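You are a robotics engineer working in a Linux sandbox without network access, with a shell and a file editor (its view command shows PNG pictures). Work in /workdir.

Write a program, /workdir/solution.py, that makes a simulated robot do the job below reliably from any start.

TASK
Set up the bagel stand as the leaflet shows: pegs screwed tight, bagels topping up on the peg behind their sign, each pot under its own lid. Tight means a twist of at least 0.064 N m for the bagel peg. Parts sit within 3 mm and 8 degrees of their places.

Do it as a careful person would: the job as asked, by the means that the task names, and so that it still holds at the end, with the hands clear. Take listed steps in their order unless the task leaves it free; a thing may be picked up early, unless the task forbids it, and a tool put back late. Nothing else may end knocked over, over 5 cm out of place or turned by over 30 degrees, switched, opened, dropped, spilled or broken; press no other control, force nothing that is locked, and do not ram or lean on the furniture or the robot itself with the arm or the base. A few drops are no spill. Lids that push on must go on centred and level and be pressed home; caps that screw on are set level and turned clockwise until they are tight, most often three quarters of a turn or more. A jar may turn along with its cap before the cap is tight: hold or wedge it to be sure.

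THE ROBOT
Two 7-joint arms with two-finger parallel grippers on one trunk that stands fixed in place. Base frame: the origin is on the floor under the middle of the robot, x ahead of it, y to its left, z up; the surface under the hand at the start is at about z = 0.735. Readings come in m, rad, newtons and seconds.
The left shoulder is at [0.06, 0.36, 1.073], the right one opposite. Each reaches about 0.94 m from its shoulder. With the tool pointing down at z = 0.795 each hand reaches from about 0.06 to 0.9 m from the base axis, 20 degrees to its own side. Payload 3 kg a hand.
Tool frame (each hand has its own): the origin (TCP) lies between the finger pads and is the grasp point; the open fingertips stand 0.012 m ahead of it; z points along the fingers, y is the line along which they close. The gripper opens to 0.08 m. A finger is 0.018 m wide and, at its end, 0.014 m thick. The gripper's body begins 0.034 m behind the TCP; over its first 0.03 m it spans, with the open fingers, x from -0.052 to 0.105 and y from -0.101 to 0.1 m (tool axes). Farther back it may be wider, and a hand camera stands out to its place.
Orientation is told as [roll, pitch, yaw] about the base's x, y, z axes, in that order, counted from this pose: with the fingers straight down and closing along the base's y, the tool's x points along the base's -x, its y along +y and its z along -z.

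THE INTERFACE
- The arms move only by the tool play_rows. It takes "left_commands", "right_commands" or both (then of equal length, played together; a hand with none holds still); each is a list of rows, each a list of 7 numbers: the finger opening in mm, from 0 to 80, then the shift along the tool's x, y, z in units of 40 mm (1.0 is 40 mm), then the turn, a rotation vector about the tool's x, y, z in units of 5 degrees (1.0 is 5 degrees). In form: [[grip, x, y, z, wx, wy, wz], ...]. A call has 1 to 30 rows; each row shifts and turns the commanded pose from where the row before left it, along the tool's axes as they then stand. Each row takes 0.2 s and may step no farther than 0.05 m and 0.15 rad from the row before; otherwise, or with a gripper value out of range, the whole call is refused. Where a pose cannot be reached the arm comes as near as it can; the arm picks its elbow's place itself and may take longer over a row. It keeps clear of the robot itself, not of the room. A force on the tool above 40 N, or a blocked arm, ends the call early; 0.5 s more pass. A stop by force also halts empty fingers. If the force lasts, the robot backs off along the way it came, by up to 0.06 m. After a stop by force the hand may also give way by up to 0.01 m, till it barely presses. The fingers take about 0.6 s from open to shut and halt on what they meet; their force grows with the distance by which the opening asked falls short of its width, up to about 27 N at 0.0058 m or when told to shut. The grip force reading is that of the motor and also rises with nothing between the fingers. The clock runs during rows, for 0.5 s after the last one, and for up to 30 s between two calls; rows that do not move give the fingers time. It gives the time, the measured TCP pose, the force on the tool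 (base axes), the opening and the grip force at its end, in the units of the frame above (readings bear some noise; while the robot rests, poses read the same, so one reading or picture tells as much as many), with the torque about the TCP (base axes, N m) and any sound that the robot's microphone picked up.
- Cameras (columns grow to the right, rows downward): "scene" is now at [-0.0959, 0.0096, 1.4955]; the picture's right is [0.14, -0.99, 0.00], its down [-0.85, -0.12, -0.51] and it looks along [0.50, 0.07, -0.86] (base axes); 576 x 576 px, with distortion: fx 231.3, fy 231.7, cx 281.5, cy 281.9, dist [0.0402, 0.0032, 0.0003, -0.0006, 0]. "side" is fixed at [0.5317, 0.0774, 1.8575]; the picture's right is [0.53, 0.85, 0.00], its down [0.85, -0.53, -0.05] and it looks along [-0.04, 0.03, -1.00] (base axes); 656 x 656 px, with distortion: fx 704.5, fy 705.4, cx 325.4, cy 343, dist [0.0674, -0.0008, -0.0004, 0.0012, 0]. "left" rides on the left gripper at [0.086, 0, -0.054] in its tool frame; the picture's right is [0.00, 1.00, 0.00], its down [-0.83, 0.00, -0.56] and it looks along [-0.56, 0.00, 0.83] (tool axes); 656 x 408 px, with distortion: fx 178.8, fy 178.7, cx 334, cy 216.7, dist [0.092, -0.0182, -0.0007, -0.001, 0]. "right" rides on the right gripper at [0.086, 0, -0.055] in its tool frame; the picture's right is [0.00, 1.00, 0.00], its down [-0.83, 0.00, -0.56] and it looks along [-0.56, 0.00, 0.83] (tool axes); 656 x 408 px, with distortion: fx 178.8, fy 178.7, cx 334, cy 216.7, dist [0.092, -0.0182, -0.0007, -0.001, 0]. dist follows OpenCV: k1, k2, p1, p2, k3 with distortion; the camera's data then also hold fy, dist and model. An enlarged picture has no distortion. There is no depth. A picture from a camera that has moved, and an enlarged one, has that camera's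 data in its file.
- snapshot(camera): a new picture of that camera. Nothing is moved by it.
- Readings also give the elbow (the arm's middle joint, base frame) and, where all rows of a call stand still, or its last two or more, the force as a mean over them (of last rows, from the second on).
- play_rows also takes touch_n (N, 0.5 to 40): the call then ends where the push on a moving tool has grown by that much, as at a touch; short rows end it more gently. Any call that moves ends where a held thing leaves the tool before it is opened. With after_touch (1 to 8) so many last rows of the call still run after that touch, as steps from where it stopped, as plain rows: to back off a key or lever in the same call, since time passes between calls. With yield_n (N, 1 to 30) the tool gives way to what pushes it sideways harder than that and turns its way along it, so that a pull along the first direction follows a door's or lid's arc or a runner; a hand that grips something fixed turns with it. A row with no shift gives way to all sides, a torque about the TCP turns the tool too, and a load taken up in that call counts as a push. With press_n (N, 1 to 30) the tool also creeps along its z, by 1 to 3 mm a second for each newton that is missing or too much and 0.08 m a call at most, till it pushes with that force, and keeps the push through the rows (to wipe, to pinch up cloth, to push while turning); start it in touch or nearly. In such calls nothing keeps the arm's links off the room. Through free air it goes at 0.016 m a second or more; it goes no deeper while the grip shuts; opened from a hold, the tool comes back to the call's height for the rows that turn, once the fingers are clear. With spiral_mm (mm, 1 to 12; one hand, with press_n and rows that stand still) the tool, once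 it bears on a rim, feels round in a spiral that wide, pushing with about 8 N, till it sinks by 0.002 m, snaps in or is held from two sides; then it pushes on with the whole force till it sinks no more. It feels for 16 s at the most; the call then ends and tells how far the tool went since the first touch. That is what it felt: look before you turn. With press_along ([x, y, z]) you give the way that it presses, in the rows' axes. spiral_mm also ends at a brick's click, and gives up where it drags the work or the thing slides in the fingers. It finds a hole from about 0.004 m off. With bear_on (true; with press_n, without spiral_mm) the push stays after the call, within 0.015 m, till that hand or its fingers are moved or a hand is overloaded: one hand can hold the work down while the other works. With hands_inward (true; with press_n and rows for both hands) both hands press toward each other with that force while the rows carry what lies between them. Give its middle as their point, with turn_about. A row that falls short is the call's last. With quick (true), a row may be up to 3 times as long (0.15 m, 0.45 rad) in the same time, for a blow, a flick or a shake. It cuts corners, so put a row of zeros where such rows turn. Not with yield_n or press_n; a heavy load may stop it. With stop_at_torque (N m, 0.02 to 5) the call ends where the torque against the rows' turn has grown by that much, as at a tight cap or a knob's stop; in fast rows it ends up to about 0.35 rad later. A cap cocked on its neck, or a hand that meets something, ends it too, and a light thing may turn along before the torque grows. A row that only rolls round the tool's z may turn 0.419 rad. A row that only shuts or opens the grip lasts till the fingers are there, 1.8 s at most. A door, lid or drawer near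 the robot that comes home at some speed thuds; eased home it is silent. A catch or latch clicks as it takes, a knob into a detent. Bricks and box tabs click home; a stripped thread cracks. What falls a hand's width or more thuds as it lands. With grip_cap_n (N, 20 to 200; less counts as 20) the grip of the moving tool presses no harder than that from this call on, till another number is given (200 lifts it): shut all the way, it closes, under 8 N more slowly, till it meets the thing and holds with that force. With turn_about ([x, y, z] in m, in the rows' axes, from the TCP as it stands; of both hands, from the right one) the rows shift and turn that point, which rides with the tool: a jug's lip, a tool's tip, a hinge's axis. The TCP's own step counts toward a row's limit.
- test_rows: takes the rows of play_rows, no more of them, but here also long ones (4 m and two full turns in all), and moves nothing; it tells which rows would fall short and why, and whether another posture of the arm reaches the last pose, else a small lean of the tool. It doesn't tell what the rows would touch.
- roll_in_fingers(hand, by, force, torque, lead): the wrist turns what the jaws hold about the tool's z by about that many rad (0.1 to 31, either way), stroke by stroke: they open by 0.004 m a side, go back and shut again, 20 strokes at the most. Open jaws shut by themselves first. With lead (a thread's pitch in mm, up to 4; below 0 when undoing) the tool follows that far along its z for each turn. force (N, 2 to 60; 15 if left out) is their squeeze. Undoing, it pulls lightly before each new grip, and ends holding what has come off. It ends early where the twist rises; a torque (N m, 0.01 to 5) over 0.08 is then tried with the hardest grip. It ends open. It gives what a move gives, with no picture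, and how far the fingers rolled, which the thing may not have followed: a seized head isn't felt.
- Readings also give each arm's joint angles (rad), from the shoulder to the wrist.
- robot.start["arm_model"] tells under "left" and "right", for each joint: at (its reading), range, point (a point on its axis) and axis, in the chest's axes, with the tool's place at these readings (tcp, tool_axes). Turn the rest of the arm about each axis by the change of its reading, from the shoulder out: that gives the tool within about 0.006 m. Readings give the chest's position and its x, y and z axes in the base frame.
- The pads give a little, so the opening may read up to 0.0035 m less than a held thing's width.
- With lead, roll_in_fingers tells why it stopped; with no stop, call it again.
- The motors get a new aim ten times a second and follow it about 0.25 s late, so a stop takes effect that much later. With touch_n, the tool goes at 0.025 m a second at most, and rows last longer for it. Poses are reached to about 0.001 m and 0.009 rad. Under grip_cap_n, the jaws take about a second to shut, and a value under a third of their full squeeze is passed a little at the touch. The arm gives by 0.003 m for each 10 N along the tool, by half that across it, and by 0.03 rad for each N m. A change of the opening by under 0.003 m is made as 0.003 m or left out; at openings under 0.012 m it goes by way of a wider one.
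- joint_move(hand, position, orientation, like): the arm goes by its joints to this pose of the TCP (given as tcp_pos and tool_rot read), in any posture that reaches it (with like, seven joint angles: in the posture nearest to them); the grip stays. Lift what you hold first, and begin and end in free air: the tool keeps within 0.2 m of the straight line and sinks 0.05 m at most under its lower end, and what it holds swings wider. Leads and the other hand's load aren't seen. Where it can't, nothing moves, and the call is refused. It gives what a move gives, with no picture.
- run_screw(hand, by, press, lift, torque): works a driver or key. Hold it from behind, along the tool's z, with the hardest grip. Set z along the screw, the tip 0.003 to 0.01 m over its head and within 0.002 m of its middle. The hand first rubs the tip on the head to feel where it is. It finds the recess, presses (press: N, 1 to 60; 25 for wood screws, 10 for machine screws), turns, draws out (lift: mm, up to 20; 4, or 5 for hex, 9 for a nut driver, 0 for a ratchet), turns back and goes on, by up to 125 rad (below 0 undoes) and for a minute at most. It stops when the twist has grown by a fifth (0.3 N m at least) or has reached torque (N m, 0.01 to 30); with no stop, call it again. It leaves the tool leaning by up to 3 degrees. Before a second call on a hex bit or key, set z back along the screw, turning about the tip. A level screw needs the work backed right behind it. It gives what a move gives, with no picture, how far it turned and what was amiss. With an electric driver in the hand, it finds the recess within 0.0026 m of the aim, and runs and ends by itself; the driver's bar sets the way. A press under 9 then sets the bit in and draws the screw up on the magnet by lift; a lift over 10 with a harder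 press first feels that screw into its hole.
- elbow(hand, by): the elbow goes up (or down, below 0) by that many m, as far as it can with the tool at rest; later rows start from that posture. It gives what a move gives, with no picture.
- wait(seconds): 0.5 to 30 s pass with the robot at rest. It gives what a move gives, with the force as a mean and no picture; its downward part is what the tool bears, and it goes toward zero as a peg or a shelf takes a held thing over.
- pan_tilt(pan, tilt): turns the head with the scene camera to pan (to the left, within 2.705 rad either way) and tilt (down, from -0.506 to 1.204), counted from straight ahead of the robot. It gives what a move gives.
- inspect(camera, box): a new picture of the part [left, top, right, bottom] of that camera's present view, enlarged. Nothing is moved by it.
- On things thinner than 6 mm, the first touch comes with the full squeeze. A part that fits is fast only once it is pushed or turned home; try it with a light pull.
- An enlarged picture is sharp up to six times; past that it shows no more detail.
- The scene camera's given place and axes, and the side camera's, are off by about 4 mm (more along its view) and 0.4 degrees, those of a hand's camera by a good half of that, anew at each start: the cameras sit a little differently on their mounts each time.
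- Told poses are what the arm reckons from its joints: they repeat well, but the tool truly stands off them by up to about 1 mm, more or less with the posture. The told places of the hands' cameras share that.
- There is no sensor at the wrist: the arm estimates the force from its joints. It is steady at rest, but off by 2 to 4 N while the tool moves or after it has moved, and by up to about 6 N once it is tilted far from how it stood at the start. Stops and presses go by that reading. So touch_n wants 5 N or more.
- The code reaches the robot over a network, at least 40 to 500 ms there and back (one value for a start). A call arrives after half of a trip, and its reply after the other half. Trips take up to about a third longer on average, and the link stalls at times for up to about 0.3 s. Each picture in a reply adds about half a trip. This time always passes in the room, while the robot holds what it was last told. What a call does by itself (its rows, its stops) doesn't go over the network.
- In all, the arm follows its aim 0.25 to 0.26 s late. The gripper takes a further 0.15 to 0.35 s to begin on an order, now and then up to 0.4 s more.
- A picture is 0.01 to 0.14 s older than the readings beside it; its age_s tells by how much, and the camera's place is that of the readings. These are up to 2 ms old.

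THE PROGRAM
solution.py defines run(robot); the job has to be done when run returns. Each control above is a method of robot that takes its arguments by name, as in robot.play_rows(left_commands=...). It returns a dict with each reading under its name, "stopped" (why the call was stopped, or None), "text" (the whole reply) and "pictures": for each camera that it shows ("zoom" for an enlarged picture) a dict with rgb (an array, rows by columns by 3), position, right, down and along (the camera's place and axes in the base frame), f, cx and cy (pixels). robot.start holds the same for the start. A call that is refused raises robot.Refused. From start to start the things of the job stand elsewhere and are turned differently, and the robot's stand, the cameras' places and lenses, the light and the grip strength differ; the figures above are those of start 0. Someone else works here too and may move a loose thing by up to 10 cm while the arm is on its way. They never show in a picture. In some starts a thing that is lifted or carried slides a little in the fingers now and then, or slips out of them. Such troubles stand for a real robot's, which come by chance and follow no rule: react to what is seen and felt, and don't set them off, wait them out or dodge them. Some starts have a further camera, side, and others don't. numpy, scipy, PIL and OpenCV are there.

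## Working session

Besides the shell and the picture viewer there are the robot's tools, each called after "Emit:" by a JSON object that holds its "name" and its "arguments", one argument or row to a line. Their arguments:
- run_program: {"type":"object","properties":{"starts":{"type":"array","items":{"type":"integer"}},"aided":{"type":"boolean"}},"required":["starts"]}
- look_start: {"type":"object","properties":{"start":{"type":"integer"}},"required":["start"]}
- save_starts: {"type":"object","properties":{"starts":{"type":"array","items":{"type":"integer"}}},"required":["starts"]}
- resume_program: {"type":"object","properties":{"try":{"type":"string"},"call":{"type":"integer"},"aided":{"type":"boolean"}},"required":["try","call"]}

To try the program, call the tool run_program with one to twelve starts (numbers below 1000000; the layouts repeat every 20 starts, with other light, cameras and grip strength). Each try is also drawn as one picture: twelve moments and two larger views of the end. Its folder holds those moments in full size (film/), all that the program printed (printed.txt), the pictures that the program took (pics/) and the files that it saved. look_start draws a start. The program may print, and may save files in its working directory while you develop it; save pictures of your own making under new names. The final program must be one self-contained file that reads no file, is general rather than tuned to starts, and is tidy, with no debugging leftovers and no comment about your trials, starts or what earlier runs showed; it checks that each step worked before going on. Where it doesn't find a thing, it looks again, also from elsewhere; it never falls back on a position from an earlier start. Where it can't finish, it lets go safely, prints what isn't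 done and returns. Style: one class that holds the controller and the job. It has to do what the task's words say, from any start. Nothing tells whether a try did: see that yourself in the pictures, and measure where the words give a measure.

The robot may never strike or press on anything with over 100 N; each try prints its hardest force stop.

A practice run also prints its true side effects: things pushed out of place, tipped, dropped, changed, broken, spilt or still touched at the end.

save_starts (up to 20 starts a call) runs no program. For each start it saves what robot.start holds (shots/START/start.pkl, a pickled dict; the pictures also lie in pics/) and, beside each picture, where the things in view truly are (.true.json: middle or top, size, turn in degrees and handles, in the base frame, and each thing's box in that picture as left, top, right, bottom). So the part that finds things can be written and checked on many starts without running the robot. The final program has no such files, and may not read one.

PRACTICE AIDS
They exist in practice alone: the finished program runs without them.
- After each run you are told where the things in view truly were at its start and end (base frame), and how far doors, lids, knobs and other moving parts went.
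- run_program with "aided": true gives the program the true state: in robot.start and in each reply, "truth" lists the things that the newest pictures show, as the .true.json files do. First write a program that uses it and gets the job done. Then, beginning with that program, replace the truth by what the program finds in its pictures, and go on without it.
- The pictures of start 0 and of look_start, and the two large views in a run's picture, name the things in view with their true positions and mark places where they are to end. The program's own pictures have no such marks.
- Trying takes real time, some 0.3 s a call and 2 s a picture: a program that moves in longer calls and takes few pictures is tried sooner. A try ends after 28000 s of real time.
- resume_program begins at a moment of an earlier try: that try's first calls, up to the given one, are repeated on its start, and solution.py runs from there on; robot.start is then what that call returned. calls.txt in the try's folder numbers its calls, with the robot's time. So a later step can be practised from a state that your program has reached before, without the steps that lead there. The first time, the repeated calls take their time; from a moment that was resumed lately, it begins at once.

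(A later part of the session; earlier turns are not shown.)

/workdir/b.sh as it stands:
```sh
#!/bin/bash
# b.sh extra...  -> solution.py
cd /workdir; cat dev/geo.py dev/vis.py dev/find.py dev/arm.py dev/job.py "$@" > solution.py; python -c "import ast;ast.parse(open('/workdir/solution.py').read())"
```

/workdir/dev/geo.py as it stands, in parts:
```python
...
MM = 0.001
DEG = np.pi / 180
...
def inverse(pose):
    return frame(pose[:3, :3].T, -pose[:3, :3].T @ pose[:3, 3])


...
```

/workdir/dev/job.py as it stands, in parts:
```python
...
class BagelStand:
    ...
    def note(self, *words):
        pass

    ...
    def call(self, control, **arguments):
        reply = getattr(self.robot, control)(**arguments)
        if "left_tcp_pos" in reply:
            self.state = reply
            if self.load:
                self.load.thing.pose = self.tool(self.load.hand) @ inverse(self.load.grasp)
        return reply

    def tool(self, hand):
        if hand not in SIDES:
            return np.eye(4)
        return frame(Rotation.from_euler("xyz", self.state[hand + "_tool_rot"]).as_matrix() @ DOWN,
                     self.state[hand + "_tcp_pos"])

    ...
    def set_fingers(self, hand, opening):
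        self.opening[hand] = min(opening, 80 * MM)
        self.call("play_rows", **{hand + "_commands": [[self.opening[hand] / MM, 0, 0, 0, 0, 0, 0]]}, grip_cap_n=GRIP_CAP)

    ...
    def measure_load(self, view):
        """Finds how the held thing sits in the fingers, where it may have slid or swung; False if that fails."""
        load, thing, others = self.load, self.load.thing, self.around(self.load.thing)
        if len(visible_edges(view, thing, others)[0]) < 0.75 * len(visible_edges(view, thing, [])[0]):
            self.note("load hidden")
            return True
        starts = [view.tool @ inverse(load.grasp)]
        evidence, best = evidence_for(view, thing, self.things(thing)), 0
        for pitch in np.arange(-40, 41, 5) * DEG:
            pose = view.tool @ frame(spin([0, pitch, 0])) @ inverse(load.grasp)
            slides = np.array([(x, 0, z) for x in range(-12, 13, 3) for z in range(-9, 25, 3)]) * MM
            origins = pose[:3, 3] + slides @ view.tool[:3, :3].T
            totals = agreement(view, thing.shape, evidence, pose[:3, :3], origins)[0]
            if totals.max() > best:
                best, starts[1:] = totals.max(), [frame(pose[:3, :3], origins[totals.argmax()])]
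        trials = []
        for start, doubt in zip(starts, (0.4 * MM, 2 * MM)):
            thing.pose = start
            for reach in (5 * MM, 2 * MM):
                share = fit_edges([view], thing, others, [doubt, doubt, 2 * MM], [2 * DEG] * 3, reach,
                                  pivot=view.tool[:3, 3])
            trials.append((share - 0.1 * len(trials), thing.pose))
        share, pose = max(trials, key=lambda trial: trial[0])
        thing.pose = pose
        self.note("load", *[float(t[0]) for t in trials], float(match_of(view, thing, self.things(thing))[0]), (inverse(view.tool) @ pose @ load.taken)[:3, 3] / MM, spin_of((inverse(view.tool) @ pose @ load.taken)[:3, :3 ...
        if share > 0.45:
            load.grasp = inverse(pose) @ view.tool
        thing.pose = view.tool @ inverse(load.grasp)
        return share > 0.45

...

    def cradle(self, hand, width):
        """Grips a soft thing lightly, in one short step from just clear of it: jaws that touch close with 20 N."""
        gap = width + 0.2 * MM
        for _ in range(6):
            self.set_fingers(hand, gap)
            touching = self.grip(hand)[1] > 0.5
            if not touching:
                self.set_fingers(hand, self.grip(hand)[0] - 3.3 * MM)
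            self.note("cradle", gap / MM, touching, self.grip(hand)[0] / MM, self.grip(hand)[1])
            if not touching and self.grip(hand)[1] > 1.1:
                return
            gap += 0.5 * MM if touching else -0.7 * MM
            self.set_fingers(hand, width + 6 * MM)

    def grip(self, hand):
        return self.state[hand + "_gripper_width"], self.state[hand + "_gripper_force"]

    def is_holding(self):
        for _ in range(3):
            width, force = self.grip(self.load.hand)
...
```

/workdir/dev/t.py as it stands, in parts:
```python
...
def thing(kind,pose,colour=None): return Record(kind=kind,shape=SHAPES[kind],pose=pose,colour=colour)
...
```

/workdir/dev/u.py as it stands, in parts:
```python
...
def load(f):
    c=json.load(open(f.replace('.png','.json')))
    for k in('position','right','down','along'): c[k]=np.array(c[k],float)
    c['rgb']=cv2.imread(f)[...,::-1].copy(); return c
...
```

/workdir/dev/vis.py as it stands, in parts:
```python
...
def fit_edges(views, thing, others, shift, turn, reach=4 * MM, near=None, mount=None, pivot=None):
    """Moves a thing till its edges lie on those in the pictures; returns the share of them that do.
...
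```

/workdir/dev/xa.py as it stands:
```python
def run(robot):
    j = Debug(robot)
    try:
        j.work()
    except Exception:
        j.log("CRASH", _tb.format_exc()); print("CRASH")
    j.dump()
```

```bash
cd /workdir && ls runs | tail -22 | tr '\n' ' '; echo; grep -h " G " runs/020*/log.txt | cut -c1-110 | head -70; grep -h -E "cradle|STEP" runs/021*/log.txt | cut -c1-90
```

```text
012_start107 013_start107 013_start7 014_start7 015_start107 015_start112 015_start113 015_start7 016_start112 016_start113 016_start7 017_start112 017_start113 017_start114 017_start7 018_start107 018_start113 019_start100 019_start109 020_start107 020_start109 021_start113 
26 t=45 G ses 76 60.3 1.6s 59.9/0.0 1.7s 58.7/2.7 58.5/2.7 58.5/3.0
31 t=52 G ses 66 60.3 1.2s 60.5/0.1 1.5s 58.2/3.0 58.2/3.3 58.2/3.1
36 t=58 G ses 70 60.3 1.2s 60.3/0.1 1.1s 60.3/0.0 60.3/0.0 60.3/0.1
41 t=65 G ses 76 60.3 1.6s 60.1/0.1 1.5s 58.2/0.0 58.2/0.1 58.2/0.4
44 t=70 G lift False 58.2/0.0 False 58.2/0.1
58 t=85 G pop 76 60.3 1.6s 60.2/0.0 1.0s 60.2/0.0 60.2/0.0 60.2/0.1
63 t=91 G pop 66 60.3 1.2s 60.2/0.0 1.0s 60.2/0.1 60.2/0.0 60.2/0.0
68 t=98 G pop 70 60.3 1.8s 59.5/1.8 1.3s 53.3/21.9 58.0/0.1 58.0/0.0
73 t=105 G pop 76 60.3 1.4s 59.9/0.1 1.5s 57.3/0.9 57.3/1.9 57.3/1.7
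76 t=109 G lift False 57.3/1.7 False 57.3/1.6
90 t=125 G oni 76 60.3 1.6s 60.3/0.1 1.5s 57.5/0.9 57.8/1.3 57.7/1.9
95 t=131 G oni 66 60.3 1.2s 60.8/0.1 1.0s 60.8/0.1 60.8/0.1 60.8/0.1
100 t=137 G oni 70 60.3 1.5s 61.7/0.1 1.0s 61.7/0.0 61.7/0.1 61.7/0.0
105 t=144 G oni 76 60.3 1.6s 60.8/0.2 1.0s 60.8/0.1 60.8/0.1 60.8/0.1
108 t=148 G lift False 60.8/0.1 False 60.8/0.0
122 t=164 G ses 76 60.3 1.6s 60.5/0.0 1.5s 58.2/2.8 58.2/2.5 58.2/3.1
127 t=171 G ses 66 60.3 1.4s 60.2/0.0 1.6s 58.0/3.6 58.0/3.4 58.0/3.6
132 t=178 G ses 70 60.3 1.4s 60.3/0.1 1.5s 58.1/2.3 58.1/2.6 58.1/3.1
137 t=185 G ses 76 60.3 1.6s 60.1/0.0 1.0s 60.1/0.1 60.1/0.0 60.1/0.1
140 t=190 G lift False 60.1/0.0 False 57.5/1.2
154 t=206 G pop 76 60.3 1.6s 60.6/0.0 1.0s 60.6/0.0 60.6/0.2 60.6/0.1
159 t=212 G pop 66 60.3 1.6s 60.6/0.1 1.1s 60.6/0.0 60.6/0.1 60.6/0.0
164 t=219 G pop 70 60.3 1.3s 61.6/0.1 1.6s 58.7/0.5 58.7/0.2 58.7/0.3
169 t=226 G pop 76 60.3 1.4s 60.6/0.0 1.5s 58.1/2.1 58.1/2.5 58.1/1.8
172 t=230 G lift False 58.1/2.0 False 58.0/1.6
186 t=246 G oni 76 60.3 1.4s 60.3/0.0 1.5s 58.0/2.3 57.8/2.3 57.8/1.6
191 t=252 G oni 66 60.3 1.4s 60.8/0.0 1.0s 60.8/0.0 60.8/0.1 60.8/0.1
196 t=258 G oni 70 60.3 1.4s 61.7/0.1 1.0s 61.7/0.1 61.7/0.1 61.7/0.0
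201 t=265 G oni 76 60.3 1.5s 60.8/0.1 1.0s 60.8/0.2 60.8/0.0 60.8/0.0
204 t=269 G lift False 60.8/0.2 False 60.8/0.3
218 t=285 G ses 76 60.3 1.6s 60.8/0.1 1.0s 60.8/0.0 60.8/0.1 60.8/0.0
223 t=291 G ses 66 60.3 1.2s 60.8/0.0 1.0s 60.8/0.0 60.8/0.0 60.8/0.1
228 t=298 G ses 70 60.3 1.2s 60.6/0.0 1.0s 60.6/0.1 60.6/0.0 60.6/0.0
233 t=304 G ses 76 60.3 1.6s 60.6/0.2 1.0s 60.6/0.1 60.6/0.0 60.6/0.0
236 t=308 G lift False 60.6/0.0 False 60.6/0.2
250 t=323 G pop 76 60.3 1.6s 60.6/0.1 1.0s 60.6/0.1 60.6/0.0 60.6/0.1
255 t=329 G pop 66 60.3 1.2s 60.6/0.1 1.0s 60.6/0.1 60.6/0.1 60.6/0.2
260 t=335 G pop 70 60.3 1.4s 59.9/0.1 1.0s 59.9/0.0 59.9/0.0 59.9/0.1
265 t=341 G pop 76 60.3 1.5s 59.9/0.0 1.0s 59.9/0.1 59.9/0.0 59.9/0.2
268 t=346 G lift False 59.9/0.1 False 59.9/0.2
282 t=360 G oni 76 60.3 1.4s 59.9/1.2 1.4s 56.1/1.7 58.2/0.1 58.4/10.8
287 t=366 G oni 66 60.3 1.4s 60.8/0.0 1.5s 58.4/2.1 58.2/1.4 58.2/1.5
292 t=373 G oni 70 60.3 1.4s 60.5/0.1 1.0s 60.5/0.0 60.5/0.1 60.5/0.1
297 t=380 G oni 76 60.3 1.6s 60.5/0.1 1.0s 60.5/0.1 60.5/0.1 60.5/0.1
300 t=384 G lift False 60.5/0.1 False 60.5/0.0
26 t=38 G ses 76 60.3 1.2s 59.9/0.1 1.3s 58.5/2.7 58.5/3.3 58.5/3.0
31 t=44 G ses 66 60.3 1.0s 60.3/0.1 1.4s 58.5/2.6 58.5/2.8 58.5/3.1
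36 t=49 G ses 70 60.3 1.2s 60.7/0.1 0.8s 60.7/0.0 60.7/0.0 60.7/0.0
41 t=54 G ses 76 60.3 1.0s 60.7/0.1 0.8s 60.7/0.1 60.7/0.0 60.7/0.0
44 t=58 G lift False 60.7/0.1 False 60.7/0.0
58 t=70 G pop 76 60.3 1.2s 60.7/0.0 0.8s 60.7/0.0 60.7/0.0 60.7/0.0
63 t=75 G pop 66 60.3 1.0s 60.7/0.1 0.8s 60.7/0.1 60.7/0.0 60.7/0.1
68 t=81 G pop 70 60.3 1.2s 60.7/0.0 0.8s 60.7/0.0 60.7/0.0 60.7/0.0
73 t=86 G pop 76 60.3 1.2s 60.7/0.0 0.8s 60.7/0.1 60.7/0.1 60.7/0.2
76 t=89 G lift False 60.7/0.0 False 60.7/0.0
90 t=101 G oni 76 60.3 1.2s 60.7/0.0 0.8s 60.7/0.1 60.7/0.0 60.7/0.1
95 t=106 G oni 66 60.3 1.2s 60.7/0.0 0.8s 60.7/0.0 60.7/0.1 60.7/0.1
100 t=111 G oni 70 60.3 1.0s 60.7/0.1 0.8s 60.7/0.1 60.7/0.1 60.7/0.0
105 t=117 G oni 76 60.3 1.2s 60.7/0.0 0.8s 60.7/0.0 60.7/0.0 60.7/0.2
108 t=122 G lift False 60.7/0.1 False 60.7/0.1
122 t=134 G ses 76 60.3 1.6s 60.7/0.0 0.7s 60.7/0.1 60.7/0.1 60.7/0.1
127 t=139 G ses 66 60.3 1.0s 60.7/0.0 0.8s 60.7/0.0 60.7/0.0 60.7/0.1
132 t=144 G ses 70 60.3 1.0s 60.7/0.1 0.8s 60.7/0.1 60.7/0.0 60.7/0.0
137 t=149 G ses 76 60.3 1.2s 60.7/0.1 0.8s 60.7/0.1 60.7/0.0 60.7/0.1
140 t=153 G lift False 60.7/0.1 True 60.7/0.1
154 t=164 G pop 76 60.3 1.0s 60.7/0.1 0.8s 60.7/0.0 60.7/0.1 60.7/0.1
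159 t=170 G pop 66 60.3 1.2s 60.7/0.1 0.8s 60.7/0.0 60.7/0.1 60.7/0.0
164 t=175 G pop 70 60.3 1.2s 60.7/0.1 0.7s 60.7/0.1 60.7/0.1 60.7/0.1
169 t=180 G pop 76 60.3 1.2s 60.7/0.2 0.8s 60.7/0.0 60.7/0.0 60.7/0.1
172 t=183 G lift False 60.7/0.1 False 60.7/0.1
128 t=516 STEP 3 sesame bagel
141 t=540 cradle 60.2 False 56.4 3.9
149 t=550 STEP 3 sesame bagel
160 t=565 cradle 60.2 False 52.7 21.1
168 t=576 STEP 3 sesame bagel
179 t=589 cradle 60.2 False 56.8 0.4
182 t=594 cradle 59.5 False 56.8 0.2
185 t=598 cradle 58.8 False 54.7 4.8
193 t=609 STEP 3 sesame bagel
204 t=622 cradle 60.2 False 56.8 0.1
207 t=627 cradle 59.5 False 56.8 0.2
210 t=631 cradle 58.8 False 54.7 4.7
222 t=651 STEP 4 poppy bagel
232 t=664 cradle 60.2 True 59.8 1.1
235 t=669 cradle 60.7 False 53.7 22.2
245 t=682 STEP 4 poppy bagel
256 t=694 cradle 60.2 False 55.1 7.4
268 t=714 STEP 5 onion bagel
279 t=728 cradle 60.2 False 54.7 3.2
```

```bash
cd /workdir && python - <<'E'
s=open('dev/job.py').read()
a=s.index('    def cradle(self, hand, width):'); b=s.index('    def grip(self, hand):')
s=s[:a]+'''    def cradle(self, hand, width):
        """Grips a soft thing lightly. The jaws' least step, made from just clear of it, goes past what is asked;
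        asked for less than its width, they would squeeze with 20 N."""
        for _ in range(8):
            self.set_fingers(hand, width + 1.1 * MM)
            clear, force = self.grip(hand)
            for step in (1.9 * MM, 2.2 * MM, 2.6 * MM) if force < 0.6 else ():
                self.set_fingers(hand, clear - step)
                if self.grip(hand)[0] < clear - MM:
                    break
            self.note("cradle", width / MM, clear / MM, force, self.opening[hand] / MM, self.grip(hand)[0] / MM, self.grip(hand)[1])
            self.call("wait", seconds=0.5)
            if force < 0.6 and 1.1 < self.grip(hand)[1] < 7:
                self.opening[hand] = self.grip(hand)[0] - 0.3 * MM
                return
            width = min(width - 0.3 * MM, self.grip(hand)[0] + 0.5 * MM) if force < 0.6 else width + 0.5 * MM
            self.set_fingers(hand, width + 7 * MM)

'''+s[b:]
s=s.replace('''        for pitch in np.arange(-40, 41, 5) * DEG:
            pose = view.tool @ frame''','''        soft = thing.kind == "bagel"
        for pitch in [0] if soft else np.arange(-40, 41, 5) * DEG:
            pose = view.tool @ frame''')
s=s.replace('''                share = fit_edges([view], thing, others, [doubt, doubt, 2 * MM], [2 * DEG] * 3, reach,
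                                  pivot=view.tool[:3, 3])''','''                share = fit_edges([view], thing, others, [doubt, doubt, 0.2 * MM if soft else 2 * MM],
                                  [0 if soft else 2 * DEG] * 3, reach, pivot=view.tool[:3, 3])''')
s=s.replace('''        thing.pose = view.tool @ inverse(load.grasp)
        return share > 0.45''','''        thing.pose = view.tool @ inverse(load.grasp)
        return share > 0.45 or soft''')
s=s.replace('''            slides = np.array([(x, 0, z) for x in range(-12, 13, 3) for z in range(-9, 25, 3)]) * MM
            origins = pose[:3, 3] + slides @ view.tool[:3, :3].T
''','''            slides = np.array([(x, 0, z) for x in range(-12, 13, 3) for z in range(-9, 25, 3)]) * MM
            origins = pose[:3, 3] + slides @ view.tool[:3, :3].T * [1, 1, not soft]
''')
open('dev/job.py','w').write(s)
E
./b.sh dev/dbg.py dev/xa.py
```

```text
(no output)
```

Emit:
{"name": "run_program", "arguments": {
  "starts": [115,116,117,118,119,101,103,107]
}}

```text
start 115: the program ran to its end; ended at 950 s after 576 calls; force stops 0; side effects: none; picture: runs/022_start115/film.png
truly, at the start (base frame, m): bagel board middle [0.554, 0.146, 0.751], turned -153.0 degrees; sesame bagel middle [0.575, 0.51, 0.752], turned -104.0 degrees; sesame bagel middle [0.512, 0.616, 0.752], turned -34.0 degrees; sesame bagel middle [0.639, 0.403, 0.752], turned 36.0 degrees; sesame sign middle [0.593, -0.147, 0.752], turned -76.0 degrees; poppy bagel middle [0.682, 0.573, 0.752], turned -79.0 degrees; poppy bagel middle [0.49, 0.531, 0.752], turned -9.0 degrees; poppy bagel middle [0.554, 0.424, 0.752], turned 61.0 degrees; poppy sign middle [0.572, -0.258, 0.752], turned -73.0 degrees; onion bagel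 middle [0.468, 0.446, 0.752], turned -54.0 degrees; onion bagel middle [0.597, 0.595, 0.752], turned 16.0 degrees; onion bagel middle [0.661, 0.488, 0.752], turned 86.0 degrees; onion sign middle [0.581, -0.053, 0.752], turned 83.0 degrees; blue spread pot middle [0.523, -0.161, 0.752], turned -90.0 degrees; blue pot lid middle [0.413, -0.056, 0.748], turned -9.0 degrees; green spread pot middle [0.523, -0.078, 0.752], turned -136.0 degrees
truly, at the end (base frame, m): bagel board middle [0.555, 0.146, 0.751], turned -153.0 degrees; sesame bagel middle [0.668, 0.143, 0.802], turned -106.0 degrees; sesame bagel middle [0.668, 0.143, 0.822], turned -82.0 degrees; sesame bagel middle [0.669, 0.143, 0.782], turned 49.0 degrees; sesame sign middle [0.642, 0.196, 0.77], turned 27.0 degrees; poppy bagel middle [0.581, 0.098, 0.802], turned 173.0 degrees; poppy bagel middle [0.58, 0.097, 0.822], turned -58.0 degrees; poppy bagel middle [0.581, 0.098, 0.782], turned 43.0 degrees; poppy sign middle [0.552, 0.151, 0.77], turned -152.0 degrees; onion bagel middle [0.492, 0.051, 0.802], turned -101.0 degrees; onion bagel middle [0.491, 0.051, 0.822], turned -47.0 degrees; onion bagel middle [0.491, 0.051, 0.782], turned 39.0 degrees; onion sign middle [0.464, 0.104, 0.77], turned -151.0 degrees; blue spread pot middle [0.572, 0.221, 0.77], turned -58.0 degrees; blue pot lid middle [0.573, 0.221, 0.794], turned 18.0 degrees; green spread pot middle [0.484, 0.176, 0.77], turned -128.0 degrees
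the bagel stand is set up

start 116: the program ran to its end; ended at 1440 s after 861 calls; force stops 0; side effects: none; picture: runs/022_start116/film.png
truly, at the start (base frame, m): bagel board middle [0.604, 0.208, 0.751], turned -67.0 degrees; sesame bagel middle [0.643, 0.566, 0.752], turned -97.0 degrees; sesame bagel middle [0.567, 0.664, 0.752], turned -27.0 degrees; sesame bagel middle [0.72, 0.467, 0.752], turned 43.0 degrees; sesame sign middle [0.691, -0.098, 0.752], turned -111.0 degrees; poppy bagel middle [0.741, 0.642, 0.752], turned -72.0 degrees; poppy bagel middle [0.556, 0.576, 0.752], turned -2.0 degrees; poppy bagel middle [0.632, 0.478, 0.752], turned 68.0 degrees; poppy sign middle [0.599, -0.194, 0.752], turned -78.0 degrees; onion bagel middle [0.545, 0.489, 0.752], turned -47.0 degrees; onion bagel middle [0.654, 0.653, 0.752], turned 23.0 degrees; onion bagel middle [0.731, 0.555, 0.752], turned 93.0 degrees; onion sign middle [0.633, -0.034, 0.752], turned -104.0 degrees; blue spread pot middle [0.569, -0.1, 0.752], turned -126.0 degrees; blue pot lid middle [0.479, -0.019, 0.748], turned -85.0 degrees; green spread pot middle [0.564, -0.016, 0.752], turned -108.0 degrees
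truly, at the end (base frame, m): bagel board middle [0.604, 0.208, 0.751], turned -67.0 degrees; sesame bagel middle [0.616, 0.321, 0.822], turned -119.0 degrees; sesame bagel middle [0.615, 0.321, 0.802], turned -34.0 degrees; sesame bagel middle [0.618, 0.322, 0.782], turned 21.0 degrees; sesame sign middle [0.561, 0.298, 0.77], turned -68.0 degrees; poppy bagel middle [0.654, 0.23, 0.822], turned -110.0 degrees; poppy bagel middle [0.655, 0.23, 0.802], turned -159.0 degrees; poppy bagel middle [0.654, 0.229, 0.782], turned 135.0 degrees; poppy sign middle [0.599, 0.205, 0.77], turned -68.0 degrees; onion bagel middle [0.692, 0.137, 0.782], turned -85.0 degrees; onion bagel middle [0.746, 0.316, 0.745], turned -15.0 degrees; onion bagel middle [0.693, 0.137, 0.802], turned 54.0 degrees; onion sign middle [0.638, 0.113, 0.77], turned 113.0 degrees; blue spread pot middle [0.529, 0.231, 0.77], turned -102.0 degrees; blue pot lid middle [0.529, 0.231, 0.794], turned -63.0 degrees; green spread pot middle [0.568, 0.138, 0.77], turned -100.0 degrees
not done: onion bagel
CRASH

start 117: the program ran to its end; ended at 1222 s after 678 calls; force stops 0; side effects: none; picture: runs/022_start117/film.png
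truly, at the start (base frame, m): bagel board middle [0.558, 0.276, 0.751], turned 6.0 degrees; sesame bagel middle [0.557, 0.571, 0.752], turned -95.0 degrees; sesame bagel middle [0.477, 0.666, 0.752], turned -25.0 degrees; sesame bagel middle [0.637, 0.476, 0.752], turned 45.0 degrees; sesame sign middle [0.699, 0.011, 0.752], turned 65.0 degrees; poppy bagel middle [0.652, 0.651, 0.752], turned -70.0 degrees; poppy bagel middle [0.469, 0.578, 0.752], turned 0.0 degrees; poppy bagel middle [0.55, 0.483, 0.752], turned 70.0 degrees; poppy sign middle [0.668, -0.165, 0.752], turned 39.0 degrees; onion bagel middle [0.462, 0.49, 0.752], turned -45.0 degrees; onion bagel middle [0.565, 0.658, 0.752], turned 25.0 degrees; onion bagel middle [0.645, 0.563, 0.752], turned 95.0 degrees; onion sign middle [0.583, -0.06, 0.752], turned -97.0 degrees; blue spread pot middle [0.512, -0.129, 0.752], turned -90.0 degrees; blue pot lid middle [0.489, -0.04, 0.748], turned -109.0 degrees; green spread pot middle [0.519, 0.065, 0.752], turned -120.0 degrees
truly, at the end (base frame, m): bagel board middle [0.558, 0.277, 0.751], turned 6.0 degrees; sesame bagel middle [0.452, 0.322, 0.802], turned -148.0 degrees; sesame bagel middle [0.454, 0.323, 0.782], turned -79.0 degrees; sesame bagel middle [0.453, 0.322, 0.822], turned 36.0 degrees; sesame sign middle [0.46, 0.262, 0.77], turned -174.0 degrees; poppy bagel middle [0.552, 0.332, 0.802], turned -35.0 degrees; poppy bagel middle [0.552, 0.332, 0.782], turned -129.0 degrees; poppy bagel middle [0.553, 0.332, 0.822], turned 46.0 degrees; poppy sign middle [0.558, 0.283, 0.765], turned 6.0 degrees; onion bagel middle [0.652, 0.342, 0.822], turned -70.0 degrees; onion bagel middle [0.651, 0.342, 0.802], turned -14.0 degrees; onion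 bagel middle [0.652, 0.341, 0.782], turned 70.0 degrees; onion sign middle [0.658, 0.282, 0.77], turned -174.0 degrees; blue spread pot middle [0.515, 0.213, 0.77], turned -53.0 degrees; blue pot lid middle [0.515, 0.212, 0.794], turned -89.0 degrees; green spread pot middle [0.614, 0.223, 0.77], turned -99.0 degrees
the bagel stand is set up

start 118: the program ran to its end; ended at 1156 s after 596 calls; force stops 0; side effects: none; picture: runs/022_start118/film.png
truly, at the start (base frame, m): bagel board middle [0.602, 0.105, 0.751], turned -10.0 degrees; sesame bagel middle [0.551, 0.428, 0.752], turned -93.0 degrees; sesame bagel middle [0.467, 0.52, 0.752], turned -23.0 degrees; sesame bagel middle [0.635, 0.336, 0.752], turned 47.0 degrees; sesame sign middle [0.611, -0.209, 0.752], turned -111.0 degrees; poppy bagel middle [0.643, 0.512, 0.752], turned -68.0 degrees; poppy bagel middle [0.463, 0.432, 0.752], turned 2.0 degrees; poppy bagel middle [0.547, 0.34, 0.752], turned 72.0 degrees; poppy sign middle [0.606, -0.292, 0.752], turned 170.0 degrees; onion bagel middle [0.459, 0.344, 0.752], turned -43.0 degrees; onion bagel middle [0.555, 0.516, 0.752], turned 27.0 degrees; onion bagel middle [0.639, 0.424, 0.752], turned 97.0 degrees; onion sign middle [0.633, -0.12, 0.752], turned -87.0 degrees; blue spread pot middle [0.554, -0.193, 0.752], turned -88.0 degrees; blue pot lid middle [0.495, -0.104, 0.748], turned 26.0 degrees; green spread pot middle [0.576, -0.077, 0.752], turned -111.0 degrees
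truly, at the end (base frame, m): bagel board middle [0.601, 0.105, 0.751], turned -10.0 degrees; sesame bagel middle [0.553, 0.426, 0.752], turned -90.0 degrees; sesame bagel middle [0.512, 0.178, 0.802], turned -93.0 degrees; sesame bagel middle [0.513, 0.178, 0.782], turned 23.0 degrees; sesame sign middle [0.611, -0.209, 0.752], turned -111.0 degrees; poppy bagel middle [0.61, 0.16, 0.802], turned -63.0 degrees; poppy bagel middle [0.463, 0.432, 0.752], turned 2.0 degrees; poppy bagel middle [0.611, 0.161, 0.782], turned 33.0 degrees; poppy sign middle [0.606, -0.292, 0.752], turned 170.0 degrees; onion bagel middle [0.71, 0.143, 0.782], turned -40.0 degrees; onion bagel middle [0.555, 0.516, 0.752], turned 27.0 degrees; onion bagel middle [0.708, 0.143, 0.802], turned 42.0 degrees; onion sign middle [0.633, -0.12, 0.752], turned -87.0 degrees; blue spread pot middle [0.554, -0.193, 0.752], turned -88.0 degrees; blue pot lid middle [0.495, -0.104, 0.748], turned 26.0 degrees; green spread pot middle [0.576, -0.077, 0.752], turned -111.0 degrees
not done: sesame bagel, poppy bagel, onion bagel, sesame sign, poppy sign, onion sign, blue pot, green pot, blue lid, green lid

start 119: the program ran to its end; ended at 994 s after 568 calls; force stops 0; side effects: none; picture: runs/022_start119/film.png
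truly, at the start (base frame, m): bagel board middle [0.434, 0.237, 0.751], turned 157.0 degrees; sesame bagel middle [0.402, 0.601, 0.752], turned -91.0 degrees; sesame bagel middle [0.316, 0.691, 0.752], turned -21.0 degrees; sesame bagel middle [0.488, 0.511, 0.752], turned 49.0 degrees; sesame sign middle [0.581, -0.028, 0.752], turned -67.0 degrees; poppy bagel middle [0.492, 0.687, 0.752], turned -66.0 degrees; poppy bagel middle [0.314, 0.603, 0.752], turned 4.0 degrees; poppy bagel middle [0.4, 0.513, 0.752], turned 74.0 degrees; poppy sign middle [0.404, -0.159, 0.752], turned -24.0 degrees; onion bagel middle [0.312, 0.515, 0.752], turned -41.0 degrees; onion bagel middle [0.404, 0.689, 0.752], turned 29.0 degrees; onion bagel middle [0.49, 0.599, 0.752], turned 99.0 degrees; onion sign middle [0.475, 0.019, 0.752], turned -101.0 degrees; blue spread pot middle [0.398, -0.046, 0.752], turned -88.0 degrees; blue pot lid middle [0.328, 0.018, 0.748], turned -81.0 degrees; green spread pot middle [0.413, 0.025, 0.752], turned -83.0 degrees
truly, at the end (base frame, m): bagel board middle [0.434, 0.236, 0.751], turned 157.0 degrees; sesame bagel middle [0.505, 0.145, 0.822], turned -144.0 degrees; sesame bagel middle [0.505, 0.148, 0.802], turned -75.0 degrees; sesame bagel middle [0.505, 0.146, 0.782], turned 11.0 degrees; sesame sign middle [0.528, 0.2, 0.77], turned -23.0 degrees; poppy bagel middle [0.413, 0.184, 0.822], turned -120.0 degrees; poppy bagel middle [0.412, 0.185, 0.802], turned -125.0 degrees; poppy bagel middle [0.413, 0.185, 0.782], turned 5.0 degrees; poppy sign middle [0.436, 0.24, 0.77], turned -23.0 degrees; onion bagel middle [0.321, 0.225, 0.782], turned -111.0 degrees; onion bagel middle [0.321, 0.224, 0.822], turned -40.0 degrees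; onion bagel middle [0.321, 0.225, 0.802], turned 104.0 degrees; onion sign middle [0.345, 0.28, 0.77], turned 157.0 degrees; blue spread pot middle [0.504, 0.271, 0.77], turned -51.0 degrees; blue pot lid middle [0.505, 0.27, 0.794], turned -43.0 degrees; green spread pot middle [0.412, 0.31, 0.77], turned -46.0 degrees
the bagel stand is set up

start 101: the program ran to its end; ended at 1137 s after 623 calls; force stops 0; side effects: none; picture: runs/022_start101/film.png
truly, at the start (base frame, m): bagel board middle [0.622, 0.217, 0.751], turned -78.0 degrees; sesame bagel middle [0.621, 0.565, 0.752], turned -90.0 degrees; sesame bagel middle [0.534, 0.653, 0.752], turned -20.0 degrees; sesame bagel middle [0.709, 0.476, 0.752], turned 50.0 degrees; sesame sign middle [0.67, -0.118, 0.752], turned -113.0 degrees; poppy bagel middle [0.71, 0.652, 0.752], turned -65.0 degrees; poppy bagel middle [0.533, 0.565, 0.752], turned 5.0 degrees; poppy bagel middle [0.621, 0.477, 0.752], turned 75.0 degrees; poppy sign middle [0.689, -0.197, 0.752], turned -178.0 degrees; onion bagel middle [0.533, 0.477, 0.752], turned -40.0 degrees; onion bagel middle [0.622, 0.653, 0.752], turned 30.0 degrees; onion bagel middle [0.709, 0.564, 0.752], turned 100.0 degrees; onion sign middle [0.814, 0.038, 0.752], turned -127.0 degrees; blue spread pot middle [0.608, -0.153, 0.752], turned -78.0 degrees; blue pot lid middle [0.486, -0.045, 0.748], turned -90.0 degrees; green spread pot middle [0.623, -0.038, 0.752], turned -109.0 degrees
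truly, at the end (base frame, m): bagel board middle [0.621, 0.216, 0.751], turned -78.0 degrees; sesame bagel middle [0.654, 0.326, 0.802], turned -63.0 degrees; sesame bagel middle [0.654, 0.325, 0.822], turned -54.0 degrees; sesame bagel middle [0.655, 0.326, 0.782], turned 2.0 degrees; sesame sign middle [0.595, 0.313, 0.77], turned -78.0 degrees; poppy bagel middle [0.675, 0.229, 0.802], turned -114.0 degrees; poppy bagel middle [0.676, 0.228, 0.782], turned -29.0 degrees; poppy bagel middle [0.673, 0.229, 0.822], turned 57.0 degrees; poppy sign middle [0.616, 0.215, 0.77], turned 103.0 degrees; onion bagel middle [0.696, 0.129, 0.822], turned -74.0 degrees; onion bagel middle [0.696, 0.131, 0.802], turned -19.0 degrees; onion bagel middle [0.696, 0.13, 0.782], turned 81.0 degrees; onion sign middle [0.638, 0.118, 0.77], turned -78.0 degrees; blue spread pot middle [0.552, 0.252, 0.77], turned -50.0 degrees; blue pot lid middle [0.552, 0.252, 0.794], turned -63.0 degrees; green spread pot middle [0.573, 0.154, 0.77], turned -96.0 degrees
the bagel stand is set up

start 103: the program ran to its end; ended at 1064 s after 644 calls; force stops 0; side effects: none; picture: runs/022_start103/film.png
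truly, at the start (base frame, m): bagel board middle [0.632, 0.279, 0.751], turned -12.0 degrees; sesame bagel middle [0.666, 0.598, 0.752], turned -101.0 degrees; sesame bagel middle [0.596, 0.701, 0.752], turned -31.0 degrees; sesame bagel middle [0.736, 0.495, 0.752], turned 39.0 degrees; sesame sign middle [0.74, 0.003, 0.752], turned -82.0 degrees; poppy bagel middle [0.769, 0.667, 0.752], turned -76.0 degrees; poppy bagel middle [0.58, 0.615, 0.752], turned -6.0 degrees; poppy bagel middle [0.649, 0.511, 0.752], turned 64.0 degrees; poppy sign middle [0.67, -0.175, 0.752], turned -72.0 degrees; onion bagel middle [0.563, 0.528, 0.752], turned -51.0 degrees; onion bagel middle [0.683, 0.684, 0.752], turned 19.0 degrees; onion bagel middle [0.752, 0.581, 0.752], turned 89.0 degrees; onion sign middle [0.57, 0.072, 0.752], turned -70.0 degrees; blue spread pot middle [0.62, -0.067, 0.752], turned -85.0 degrees; blue pot lid middle [0.5, 0.071, 0.748], turned -86.0 degrees; green spread pot middle [0.624, 0.013, 0.752], turned -87.0 degrees
truly, at the end (base frame, m): bagel board middle [0.63, 0.279, 0.751], turned -11.0 degrees; sesame bagel middle [0.542, 0.352, 0.802], turned -157.0 degrees; sesame bagel middle [0.544, 0.351, 0.822], turned -56.0 degrees; sesame bagel middle [0.543, 0.351, 0.782], turned 28.0 degrees; sesame sign middle [0.531, 0.294, 0.77], turned -11.0 degrees; poppy bagel middle [0.641, 0.332, 0.822], turned -103.0 degrees; poppy bagel middle [0.641, 0.333, 0.802], turned 43.0 degrees; poppy bagel middle [0.641, 0.333, 0.782], turned 8.0 degrees; poppy sign middle [0.629, 0.274, 0.77], turned -11.0 degrees; onion bagel middle [0.738, 0.313, 0.782], turned -63.0 degrees; onion bagel middle [0.737, 0.312, 0.822], turned -8.0 degrees; onion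 bagel middle [0.739, 0.314, 0.802], turned 62.0 degrees; onion sign middle [0.727, 0.254, 0.77], turned 169.0 degrees; blue spread pot middle [0.569, 0.229, 0.77], turned -67.0 degrees; blue pot lid middle [0.57, 0.23, 0.794], turned -68.0 degrees; green spread pot middle [0.667, 0.21, 0.77], turned -68.0 degrees
the bagel stand is set up

start 107: the program ran to its end; ended at 1318 s after 740 calls; force stops 0; side effects: none; picture: runs/022_start107/film.png
truly, at the start (base frame, m): bagel board middle [0.505, 0.17, 0.751], turned 69.0 degrees; sesame bagel middle [0.46, 0.517, 0.752], turned -84.0 degrees; sesame bagel middle [0.363, 0.595, 0.752], turned -14.0 degrees; sesame bagel middle [0.557, 0.44, 0.752], turned 56.0 degrees; sesame sign middle [0.513, -0.146, 0.752], turned 65.0 degrees; poppy bagel middle [0.538, 0.615, 0.752], turned -59.0 degrees; poppy bagel middle [0.373, 0.507, 0.752], turned 11.0 degrees; poppy bagel middle [0.47, 0.43, 0.752], turned 81.0 degrees; poppy sign middle [0.601, -0.108, 0.752], turned 31.0 degrees; onion bagel middle [0.383, 0.42, 0.752], turned -34.0 degrees; onion bagel middle [0.45, 0.605, 0.752], turned 36.0 degrees; onion bagel middle [0.548, 0.527, 0.752], turned 106.0 degrees; onion sign middle [0.595, -0.061, 0.752], turned 160.0 degrees; blue spread pot middle [0.449, -0.204, 0.752], turned -85.0 degrees; blue pot lid middle [0.379, -0.067, 0.748], turned -63.0 degrees; green spread pot middle [0.46, -0.052, 0.752], turned -88.0 degrees
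truly, at the end (base frame, m): bagel board middle [0.505, 0.169, 0.751], turned 70.0 degrees; sesame bagel middle [0.418, 0.095, 0.802], turned -134.0 degrees; sesame bagel middle [0.42, 0.095, 0.822], turned -75.0 degrees; sesame bagel middle [0.419, 0.095, 0.782], turned 9.0 degrees; sesame sign middle [0.475, 0.074, 0.77], turned -110.0 degrees; poppy bagel middle [0.453, 0.188, 0.802], turned -5.0 degrees; poppy bagel middle [0.455, 0.187, 0.822], turned -38.0 degrees; poppy bagel middle [0.453, 0.188, 0.782], turned 91.0 degrees; poppy sign middle [0.51, 0.168, 0.77], turned -111.0 degrees; onion bagel middle [0.489, 0.282, 0.822], turned -53.0 degrees; onion bagel middle [0.488, 0.281, 0.802], turned 5.0 degrees; onion bagel middle [0.488, 0.282, 0.782], turned 71.0 degrees; onion sign middle [0.545, 0.261, 0.77], turned 69.0 degrees; blue spread pot middle [0.544, 0.101, 0.77], turned -46.0 degrees; blue pot lid middle [0.545, 0.101, 0.794], turned -38.0 degrees; green spread pot middle [0.579, 0.195, 0.77], turned -78.0 degrees
the bagel stand is set up
```

```bash
cd /workdir; for s in 115 116 117 118 119 101 103 107; do echo "== $s"; grep -E "REPORT|STOPPED.*(left the|thud|crack)|CRASH|BEYOND" runs/022_start$s/log.txt | cut -c1-150; done
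```

```text
== 115
283 t=632 play_rows STOPPED stopped in row 1 (left hand): the held thing left the tool; the commanded pose is now the  
308 t=659 play_rows STOPPED stopped in row 1 (left hand): the held thing left the tool; the commanded pose is now the  
336 t=690 play_rows STOPPED stopped in row 1 (left hand): the held thing left the tool; the commanded pose is now the  
369 t=725 play_rows STOPPED stopped in row 1 (left hand): the held thing left the tool; the commanded pose is now the  
369 t=725 REPORT onion bagel: the left hand was stopped: stopped in row 1 (left hand): the held thing left the tool; the commanded pose is now the mea
576 t=950 REPORT the bagel stand is set up
== 116
155 t=416 REPORT beech peg: it slid in the fingers
453 t=857 REPORT onion bagel: it slipped out of the fingers
459 t=863 REPORT onion bagel: it does not sit in its place
463 t=866 REPORT onion bagel: it is not where it was
505 t=929 REPORT onion bagel: it is nowhere to be seen
547 t=993 REPORT onion bagel: it is nowhere to be seen
612 t=1110 REPORT onion bagel: it is nowhere to be seen
654 t=1174 REPORT onion bagel: it is nowhere to be seen
696 t=1239 REPORT onion bagel: it is nowhere to be seen
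861 t=1440 REPORT not done: onion bagel
861 t=1440 CRASH Traceback (most recent call last):
== 117
274 t=674 play_rows STOPPED stopped in row 1 (left hand): the held thing left the tool; the commanded pose is now the  
341 t=754 REPORT sesame bagel: the board is not where it was
386 t=835 REPORT sesame bagel: the board is not where it was
678 t=1222 REPORT the bagel stand is set up
== 118
205 t=552 play_rows STOPPED stopped in row 1 (left hand): the held thing left the tool; the commanded pose is now the  
215 t=565 play_rows STOPPED stopped in row 1 (left hand): the held thing left the tool; the commanded pose is now the  
302 t=667 play_rows STOPPED stopped in row 1 (left hand): the held thing left the tool; the commanded pose is now the  
334 t=704 REPORT sesame bagel: the board is not where it was
378 t=779 play_rows STOPPED stopped in row 1 (left hand): the held thing left the tool; the commanded pose is now the  
383 t=786 REPORT sesame bagel: the board is not where it was
434 t=870 REPORT sesame bagel: the board is not where it was
487 t=957 REPORT sesame bagel: the board is not where it was
538 t=1041 REPORT sesame bagel: the board is not where it was
562 t=1086 REPORT survey: the right hand fell short
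576 t=1110 REPORT survey: the board is not as it seemed
594 t=1149 REPORT survey: the right hand fell short
596 t=1156 REPORT not done: sesame bagel, poppy bagel, onion bagel, sesame sign, poppy sign, onion sign, blue pot, green pot, blue lid, green lid
== 119
265 t=632 play_rows STOPPED stopped in row 1 (left hand): the held thing left the tool; the commanded pose is now the  
568 t=994 REPORT the bagel stand is set up
== 101
208 t=600 play_rows STOPPED stopped in row 1 (left hand): the held thing left the tool; the commanded pose is now the  
347 t=779 REPORT poppy bagel: that one has another topping
473 t=932 REPORT poppy sign: it does not go into its place
623 t=1137 REPORT the bagel stand is set up
== 103
243 t=580 play_rows STOPPED stopped in row 1 (left hand): the held thing left the tool; the commanded pose is now the  
359 t=708 REPORT sesame bagel: the board is not where it was
644 t=1064 REPORT the bagel stand is set up
== 107
131 t=499 REPORT sesame bagel: it slipped out of the fingers
137 t=505 REPORT sesame bagel: it does not sit in its place
141 t=508 REPORT sesame bagel: it is not where it was
155 t=527 play_rows STOPPED stopped in row 1 (left hand): the held thing left the tool; the commanded pose is now the  
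155 t=527 REPORT sesame bagel: the left hand was stopped: stopped in row 1 (left hand): the held thing left the tool; the commanded pose is now the me
180 t=556 play_rows STOPPED stopped in row 5 (left hand): the held thing left the tool; the commanded pose is now the  
180 t=556 REPORT sesame bagel: the left hand was stopped: stopped in row 5 (left hand): the held thing left the tool; the commanded pose is now the me
343 t=796 REPORT poppy bagel: it slipped out of the fingers
373 t=830 REPORT poppy bagel: it slipped out of the fingers
435 t=910 play_rows STOPPED stopped in row 1 (left hand): the held thing left the tool; the commanded pose is now the  
436 t=912 play_rows STOPPED stopped in row 1 (left hand): the held thing left the tool; the commanded pose is now the  
447 t=926 REPORT onion bagel: the fingers missed it
600 t=1126 BEYOND right [0.5116 0.1664 0.7912] right hand would fall short: row 3, 4, 5 (row 3: joint 1 at its end (1 is at the shoulder); short by 0.
602 t=1126 BEYOND right [0.513 0.1659 0.7867] right hand would fall short: row 3, 4, 5 (row 3: joint 1 at its end (1 is at the shoulder); short by 0.0
740 t=1317 REPORT the bagel stand is set up
```

```bash
cd /workdir && cat runs/022_start*/log.txt | grep cradle | awk '{print $4,$5,$6,$7,$8,$9}' | awk '{printf "%s | ", $0; if (NR%4==0) print ""}'
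```

```text
60 61.6 0 59.7 59 1.6 | 60 61 0.1 59.1 58.2 1 | 58.7 59.2 0 57.3 57.4 3 | 60 61.4 0 59.5 58.8 1.7 | 
60 61.6 0.1 59.7 58.4 0.1 | 58.9 59.6 0.1 57.7 57.2 2.1 | 60 61.2 0.1 59.3 58.8 1 | 60 60.8 0.1 58.9 58.2 2 | 
60 61.2 0.1 59.3 58.8 2 | 60 61 0.1 59.1 58.8 3.2 | 60 60.8 0.1 58.9 58.4 2.2 | 60 60.8 0 58.9 58.2 1.8 | 
60 60.8 0 58.9 58.2 1.2 | 58.7 60.2 0.1 58.3 57.7 2 | 60 60.8 0 58.9 57.8 0.6 | 58.3 59.2 0.9 59.4 59.2 0.9 | 
58.8 60.1 0 58.2 57.3 1.1 | 57.8 56.9 0.7 58.9 56.9 0.7 | 58.3 59.2 0.1 57.3 56.4 1.1 | 60 61.4 0.2 59.5 58.8 1.6 | 
59.1 60.7 0 58.8 58 2 | 60 61.2 0 59.3 58.8 1.9 | 60 60.6 0.2 58.7 57.8 1.1 | 58.3 59.2 1 59.4 59.2 1 | 
58.8 60.2 0.1 58.3 57.5 1.5 | 60 61.1 0.1 59.2 58.1 0.5 | 58.6 60.1 0.1 58.2 57.6 2.1 | 60 60.6 0 58.7 57.8 0.8 | 
58.3 58.9 0 57 56.7 3.4 | 60 60.8 0.1 58.9 58.6 3.1 | 60 61.6 0.1 59.7 59.2 2.5 | 60 61 0 59.1 58.2 0.8 | 
60 60.9 0.1 59 58.7 3.1 | 60 60.9 0.1 59 58.7 3 | 60 61.5 0.1 59.6 58.5 0.1 | 59 60.5 0.2 58.6 57.8 1 | 
58.3 59.8 0 57.9 57.3 2.1 | 60 61.2 0.1 59.3 58.5 2 | 60 61.5 0 59.6 58.9 1.2 | 60 60.8 0.2 58.9 58.4 2.5 | 
60 61.5 0.1 58.9 58.4 0.1 | 58.9 60.3 0.2 58.4 57.5 0.9 | 58 58.7 0.1 56.8 56.6 3.3 | 60 61.5 0 59.6 58.5 0.1 | 
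59 60.5 0 58.6 57.7 1.2 | 58.2 59.6 0 57.7 57.1 2.1 | 60 61.6 0 59.7 58.7 0.1 | 59.2 60.6 0 58.7 58 1 | 
60 60.8 0 58.9 58 0.4 | 58.5 59.9 0.1 58 57.3 1.2 | 57.8 56.7 1.8 58.9 56.7 1.8 | 58.3 59.6 0 57.7 57 1.3 | 
57.5 59.6 0 57.7 56.8 0.8 | 57.2 58 0.5 56.1 50.3 1 | 56.6 57.4 1.1 57.7 57.4 1.1 | 57.1 56.4 1.4 58.2 56.4 1.4 | 
60 61.3 0 59.4 58.5 0.4 | 59 60.5 0.1 58.6 57.8 1.6 | 58.3 59.8 0.1 57.9 49.6 7 | 58 58.9 1.5 59.1 58.9 1.5 | 
58.5 59.9 0 58 57.1 0.7 | 60 61 0 59.1 58.2 1.5 | 60 61.6 0.1 59.7 58.7 0.7 | 59.2 60.8 0.1 58.9 58.1 1.1 | 
60 61 0 59.1 58.2 0.7 | 60 61.4 0 58.8 58.8 2 | 60 60.6 0 58.7 58 1 | 58.5 60.1 0.2 57.5 57.5 1.1 | 
60 61.4 0 59.5 58.5 1 | 59 60.6 0 58.7 57.7 1 | 58.2 59.8 0.1 57.9 56.9 1.2 | 57.4 59 0 57.1 56.4 1 | 
60 61.1 0 59.2 58.8 2.1 | 60 61.1 0.1 58.5 58.5 2.1 | 60 60.6 0 58.7 58 1.2 | 58.5 60.1 0.1 57.5 57.2 1 | 
60 61.4 0.2 58.8 58.8 2 | 60 61.6 0 59.7 58.8 0.7 | 59.3 59.8 0 57.9 57.7 3.1 | 60 61.4 0.1 58.8 58.2 0 | 
58.7 59.3 0.1 57.4 57.7 4.9 | 60 61.6 0.1 59.7 58.5 0.1 | 59 60.6 0 58.7 58 1.4 | 60 63.6 0.1 61.7 60.5 0 | 
59.7 60.5 0 58.6 57.6 1.3 | 58.1 58.7 0 56.8 56.4 3.7 | 60 61.5 0 59.6 58.8 1.7 | 60 60.9 0.1 58.3 58.1 1.7 | 
58.5 59.3 1.1 59.6 59.3 1.1 | 59 60.4 0 58.5 57.6 0.7 | 58.1 59 0.1 57.1 55.6 2 | 60 60.9 0 58.3 58.1 1.2 | 
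60 62.6 0.1 60.7 59.8 1.4 | 59.7 60.9 0.2 59 58.5 3.3 | 60 61.5 0 59.6 58.7 0.9 | 59.2 60.5 0 58.6 57.8 0.9 | 
58.3 59.8 0 57.9 57 0.9 | 57.5 58.8 0.2 56.9 56.3 0.7 | 56.8 57.6 0.2 55.7 54.2 1.7 | 60 62.1 0 60.2 59.3 0.9 | 
59.7 60.4 0.1 58.5 58 2.8 | 60 62.1 0.1 59.5 59.5 2 | 60 61.5 0.1 59.6 58.8 2 | 60 61.2 0.1 59.3 58.5 1.2 | 
60 61.6 0.1 59.7 58.5 0 | 59 60.5 0.1 58.6 57.9 0.5 | 58.4 59.8 0 57.9 57.4 1.3 | 60 61.6 0.1 59.7 59 1 | 
60 60.7 0 58.8 58.3 1.5 | 58.8 60.3 0.1 58.4 58.1 1.7 | 60 60.9 0.1 59 58.3 0.9 | 58.8 59.4 0 57.5 54.8 16.8 | 
58.5 60.1 0.2 57.5 57.9 2.4 | 60 60.9 0.1 59 58.3 1.1 | 60 61.4 0.1 58.8 58.3 0.1 | 58.8 60.3 0 58.4 57.9 1.7 | 
60 60.9 0 59 59 1.8 | 60 60.9 0.2 59 58.7 2.1 | 60 60.7 0 58.8 58.3 1.2 | 58.8 60.3 0 58.4 58.1 2 | 
60 61.2 0.1 58.6 58.1 0.1 | 58.6 60.1 0.1 58.2 57.9 1.9 | 60 60.8 0 58.2 58.6 2.4 | 60 61.4 0 59.5 58.6 0.3 | 
59.1 60.5 0.1 58.6 57.9 1.2 | 58.4 59.8 0 57.9 57.6 2.1 | 60 61.4 0.1 59.5 58.6 0.1 | 59.1 60.5 0 58.6 57.9 0.5 | 
58.4 59.8 0.1 57.9 57.3 0.7 | 57.8 58.2 0.1 56.3 55.7 1.3 | 56.2 55.7 1.4 57.3 55.7 1.4 | 56.7 57.9 1.5 57.8 57.9 1.5 | 
57.2 57.9 0.1 56 55.7 2.1 | 60 61.4 0 59.5 58.9 1 | 59.4 60.8 0.1 58.9 58.2 1.6 | 60 61.4 0.1 59.5 58.9 1.4 | 
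60 60.8 0 58.9 57.9 0.1 | 58.4 59.2 0.5 57.3 56.6 1.1 | 60 61.4 0 59.5 58.6 0.1 | 59.1 60.5 0 58.6 57.9 1.6 | 
60 61.1 0.2 59.2 58.2 0.5 | 58.7 59.2 0.1 57.3 57 2.5 | 60 61.1 0.1 59.2 58.2 0 | 58.7 60.2 0.1 57.6 57.6 0.9 | 
60 60.8 0.1 58.2 57.9 0.7 | 58.4 60.2 0.2 57.6 57.6 2 | 60 60.8 0 58.9 57.9 0.2 | 58.4 60.2 0.1 57.6 57.6 1.1 | 
60 61.1 0.1 58.5 58.7 1.8 | 60 60.7 0 58.8 58.4 2.8 | 60 61.4 0.1 59.5 58.7 0.5 | 59.2 60.7 0.1 58.8 57.8 0.5 | 
58.3 59.7 0.1 57.8 57.1 1.4 | 60 61.1 0 59.2 58.7 1.6 | 60 60.7 0.1 58.8 58.1 1.5 | 60 61.1 0.1 59.2 58.4 0.9 | 
58.9 60.4 0 58.5 57.8 1.2 | 58.3 59.7 0.1 57.8 57.1 1.1 | 57.6 56.8 2 58.7 56.8 2 | 58.1 59.1 0.6 59.2 59.1 0.6 | 
58.6 60.1 0 58.2 57.4 1 | 60 61.4 0 59.5 58.4 0 | 58.9 60.4 0 58.5 57.8 1.6 | 60 60.7 0.1 58.8 58.4 2.4 | 
60 61.4 0.3 59.5 58.4 0.8 | 58.9 59.4 0 57.5 57.1 1.9 | 
```

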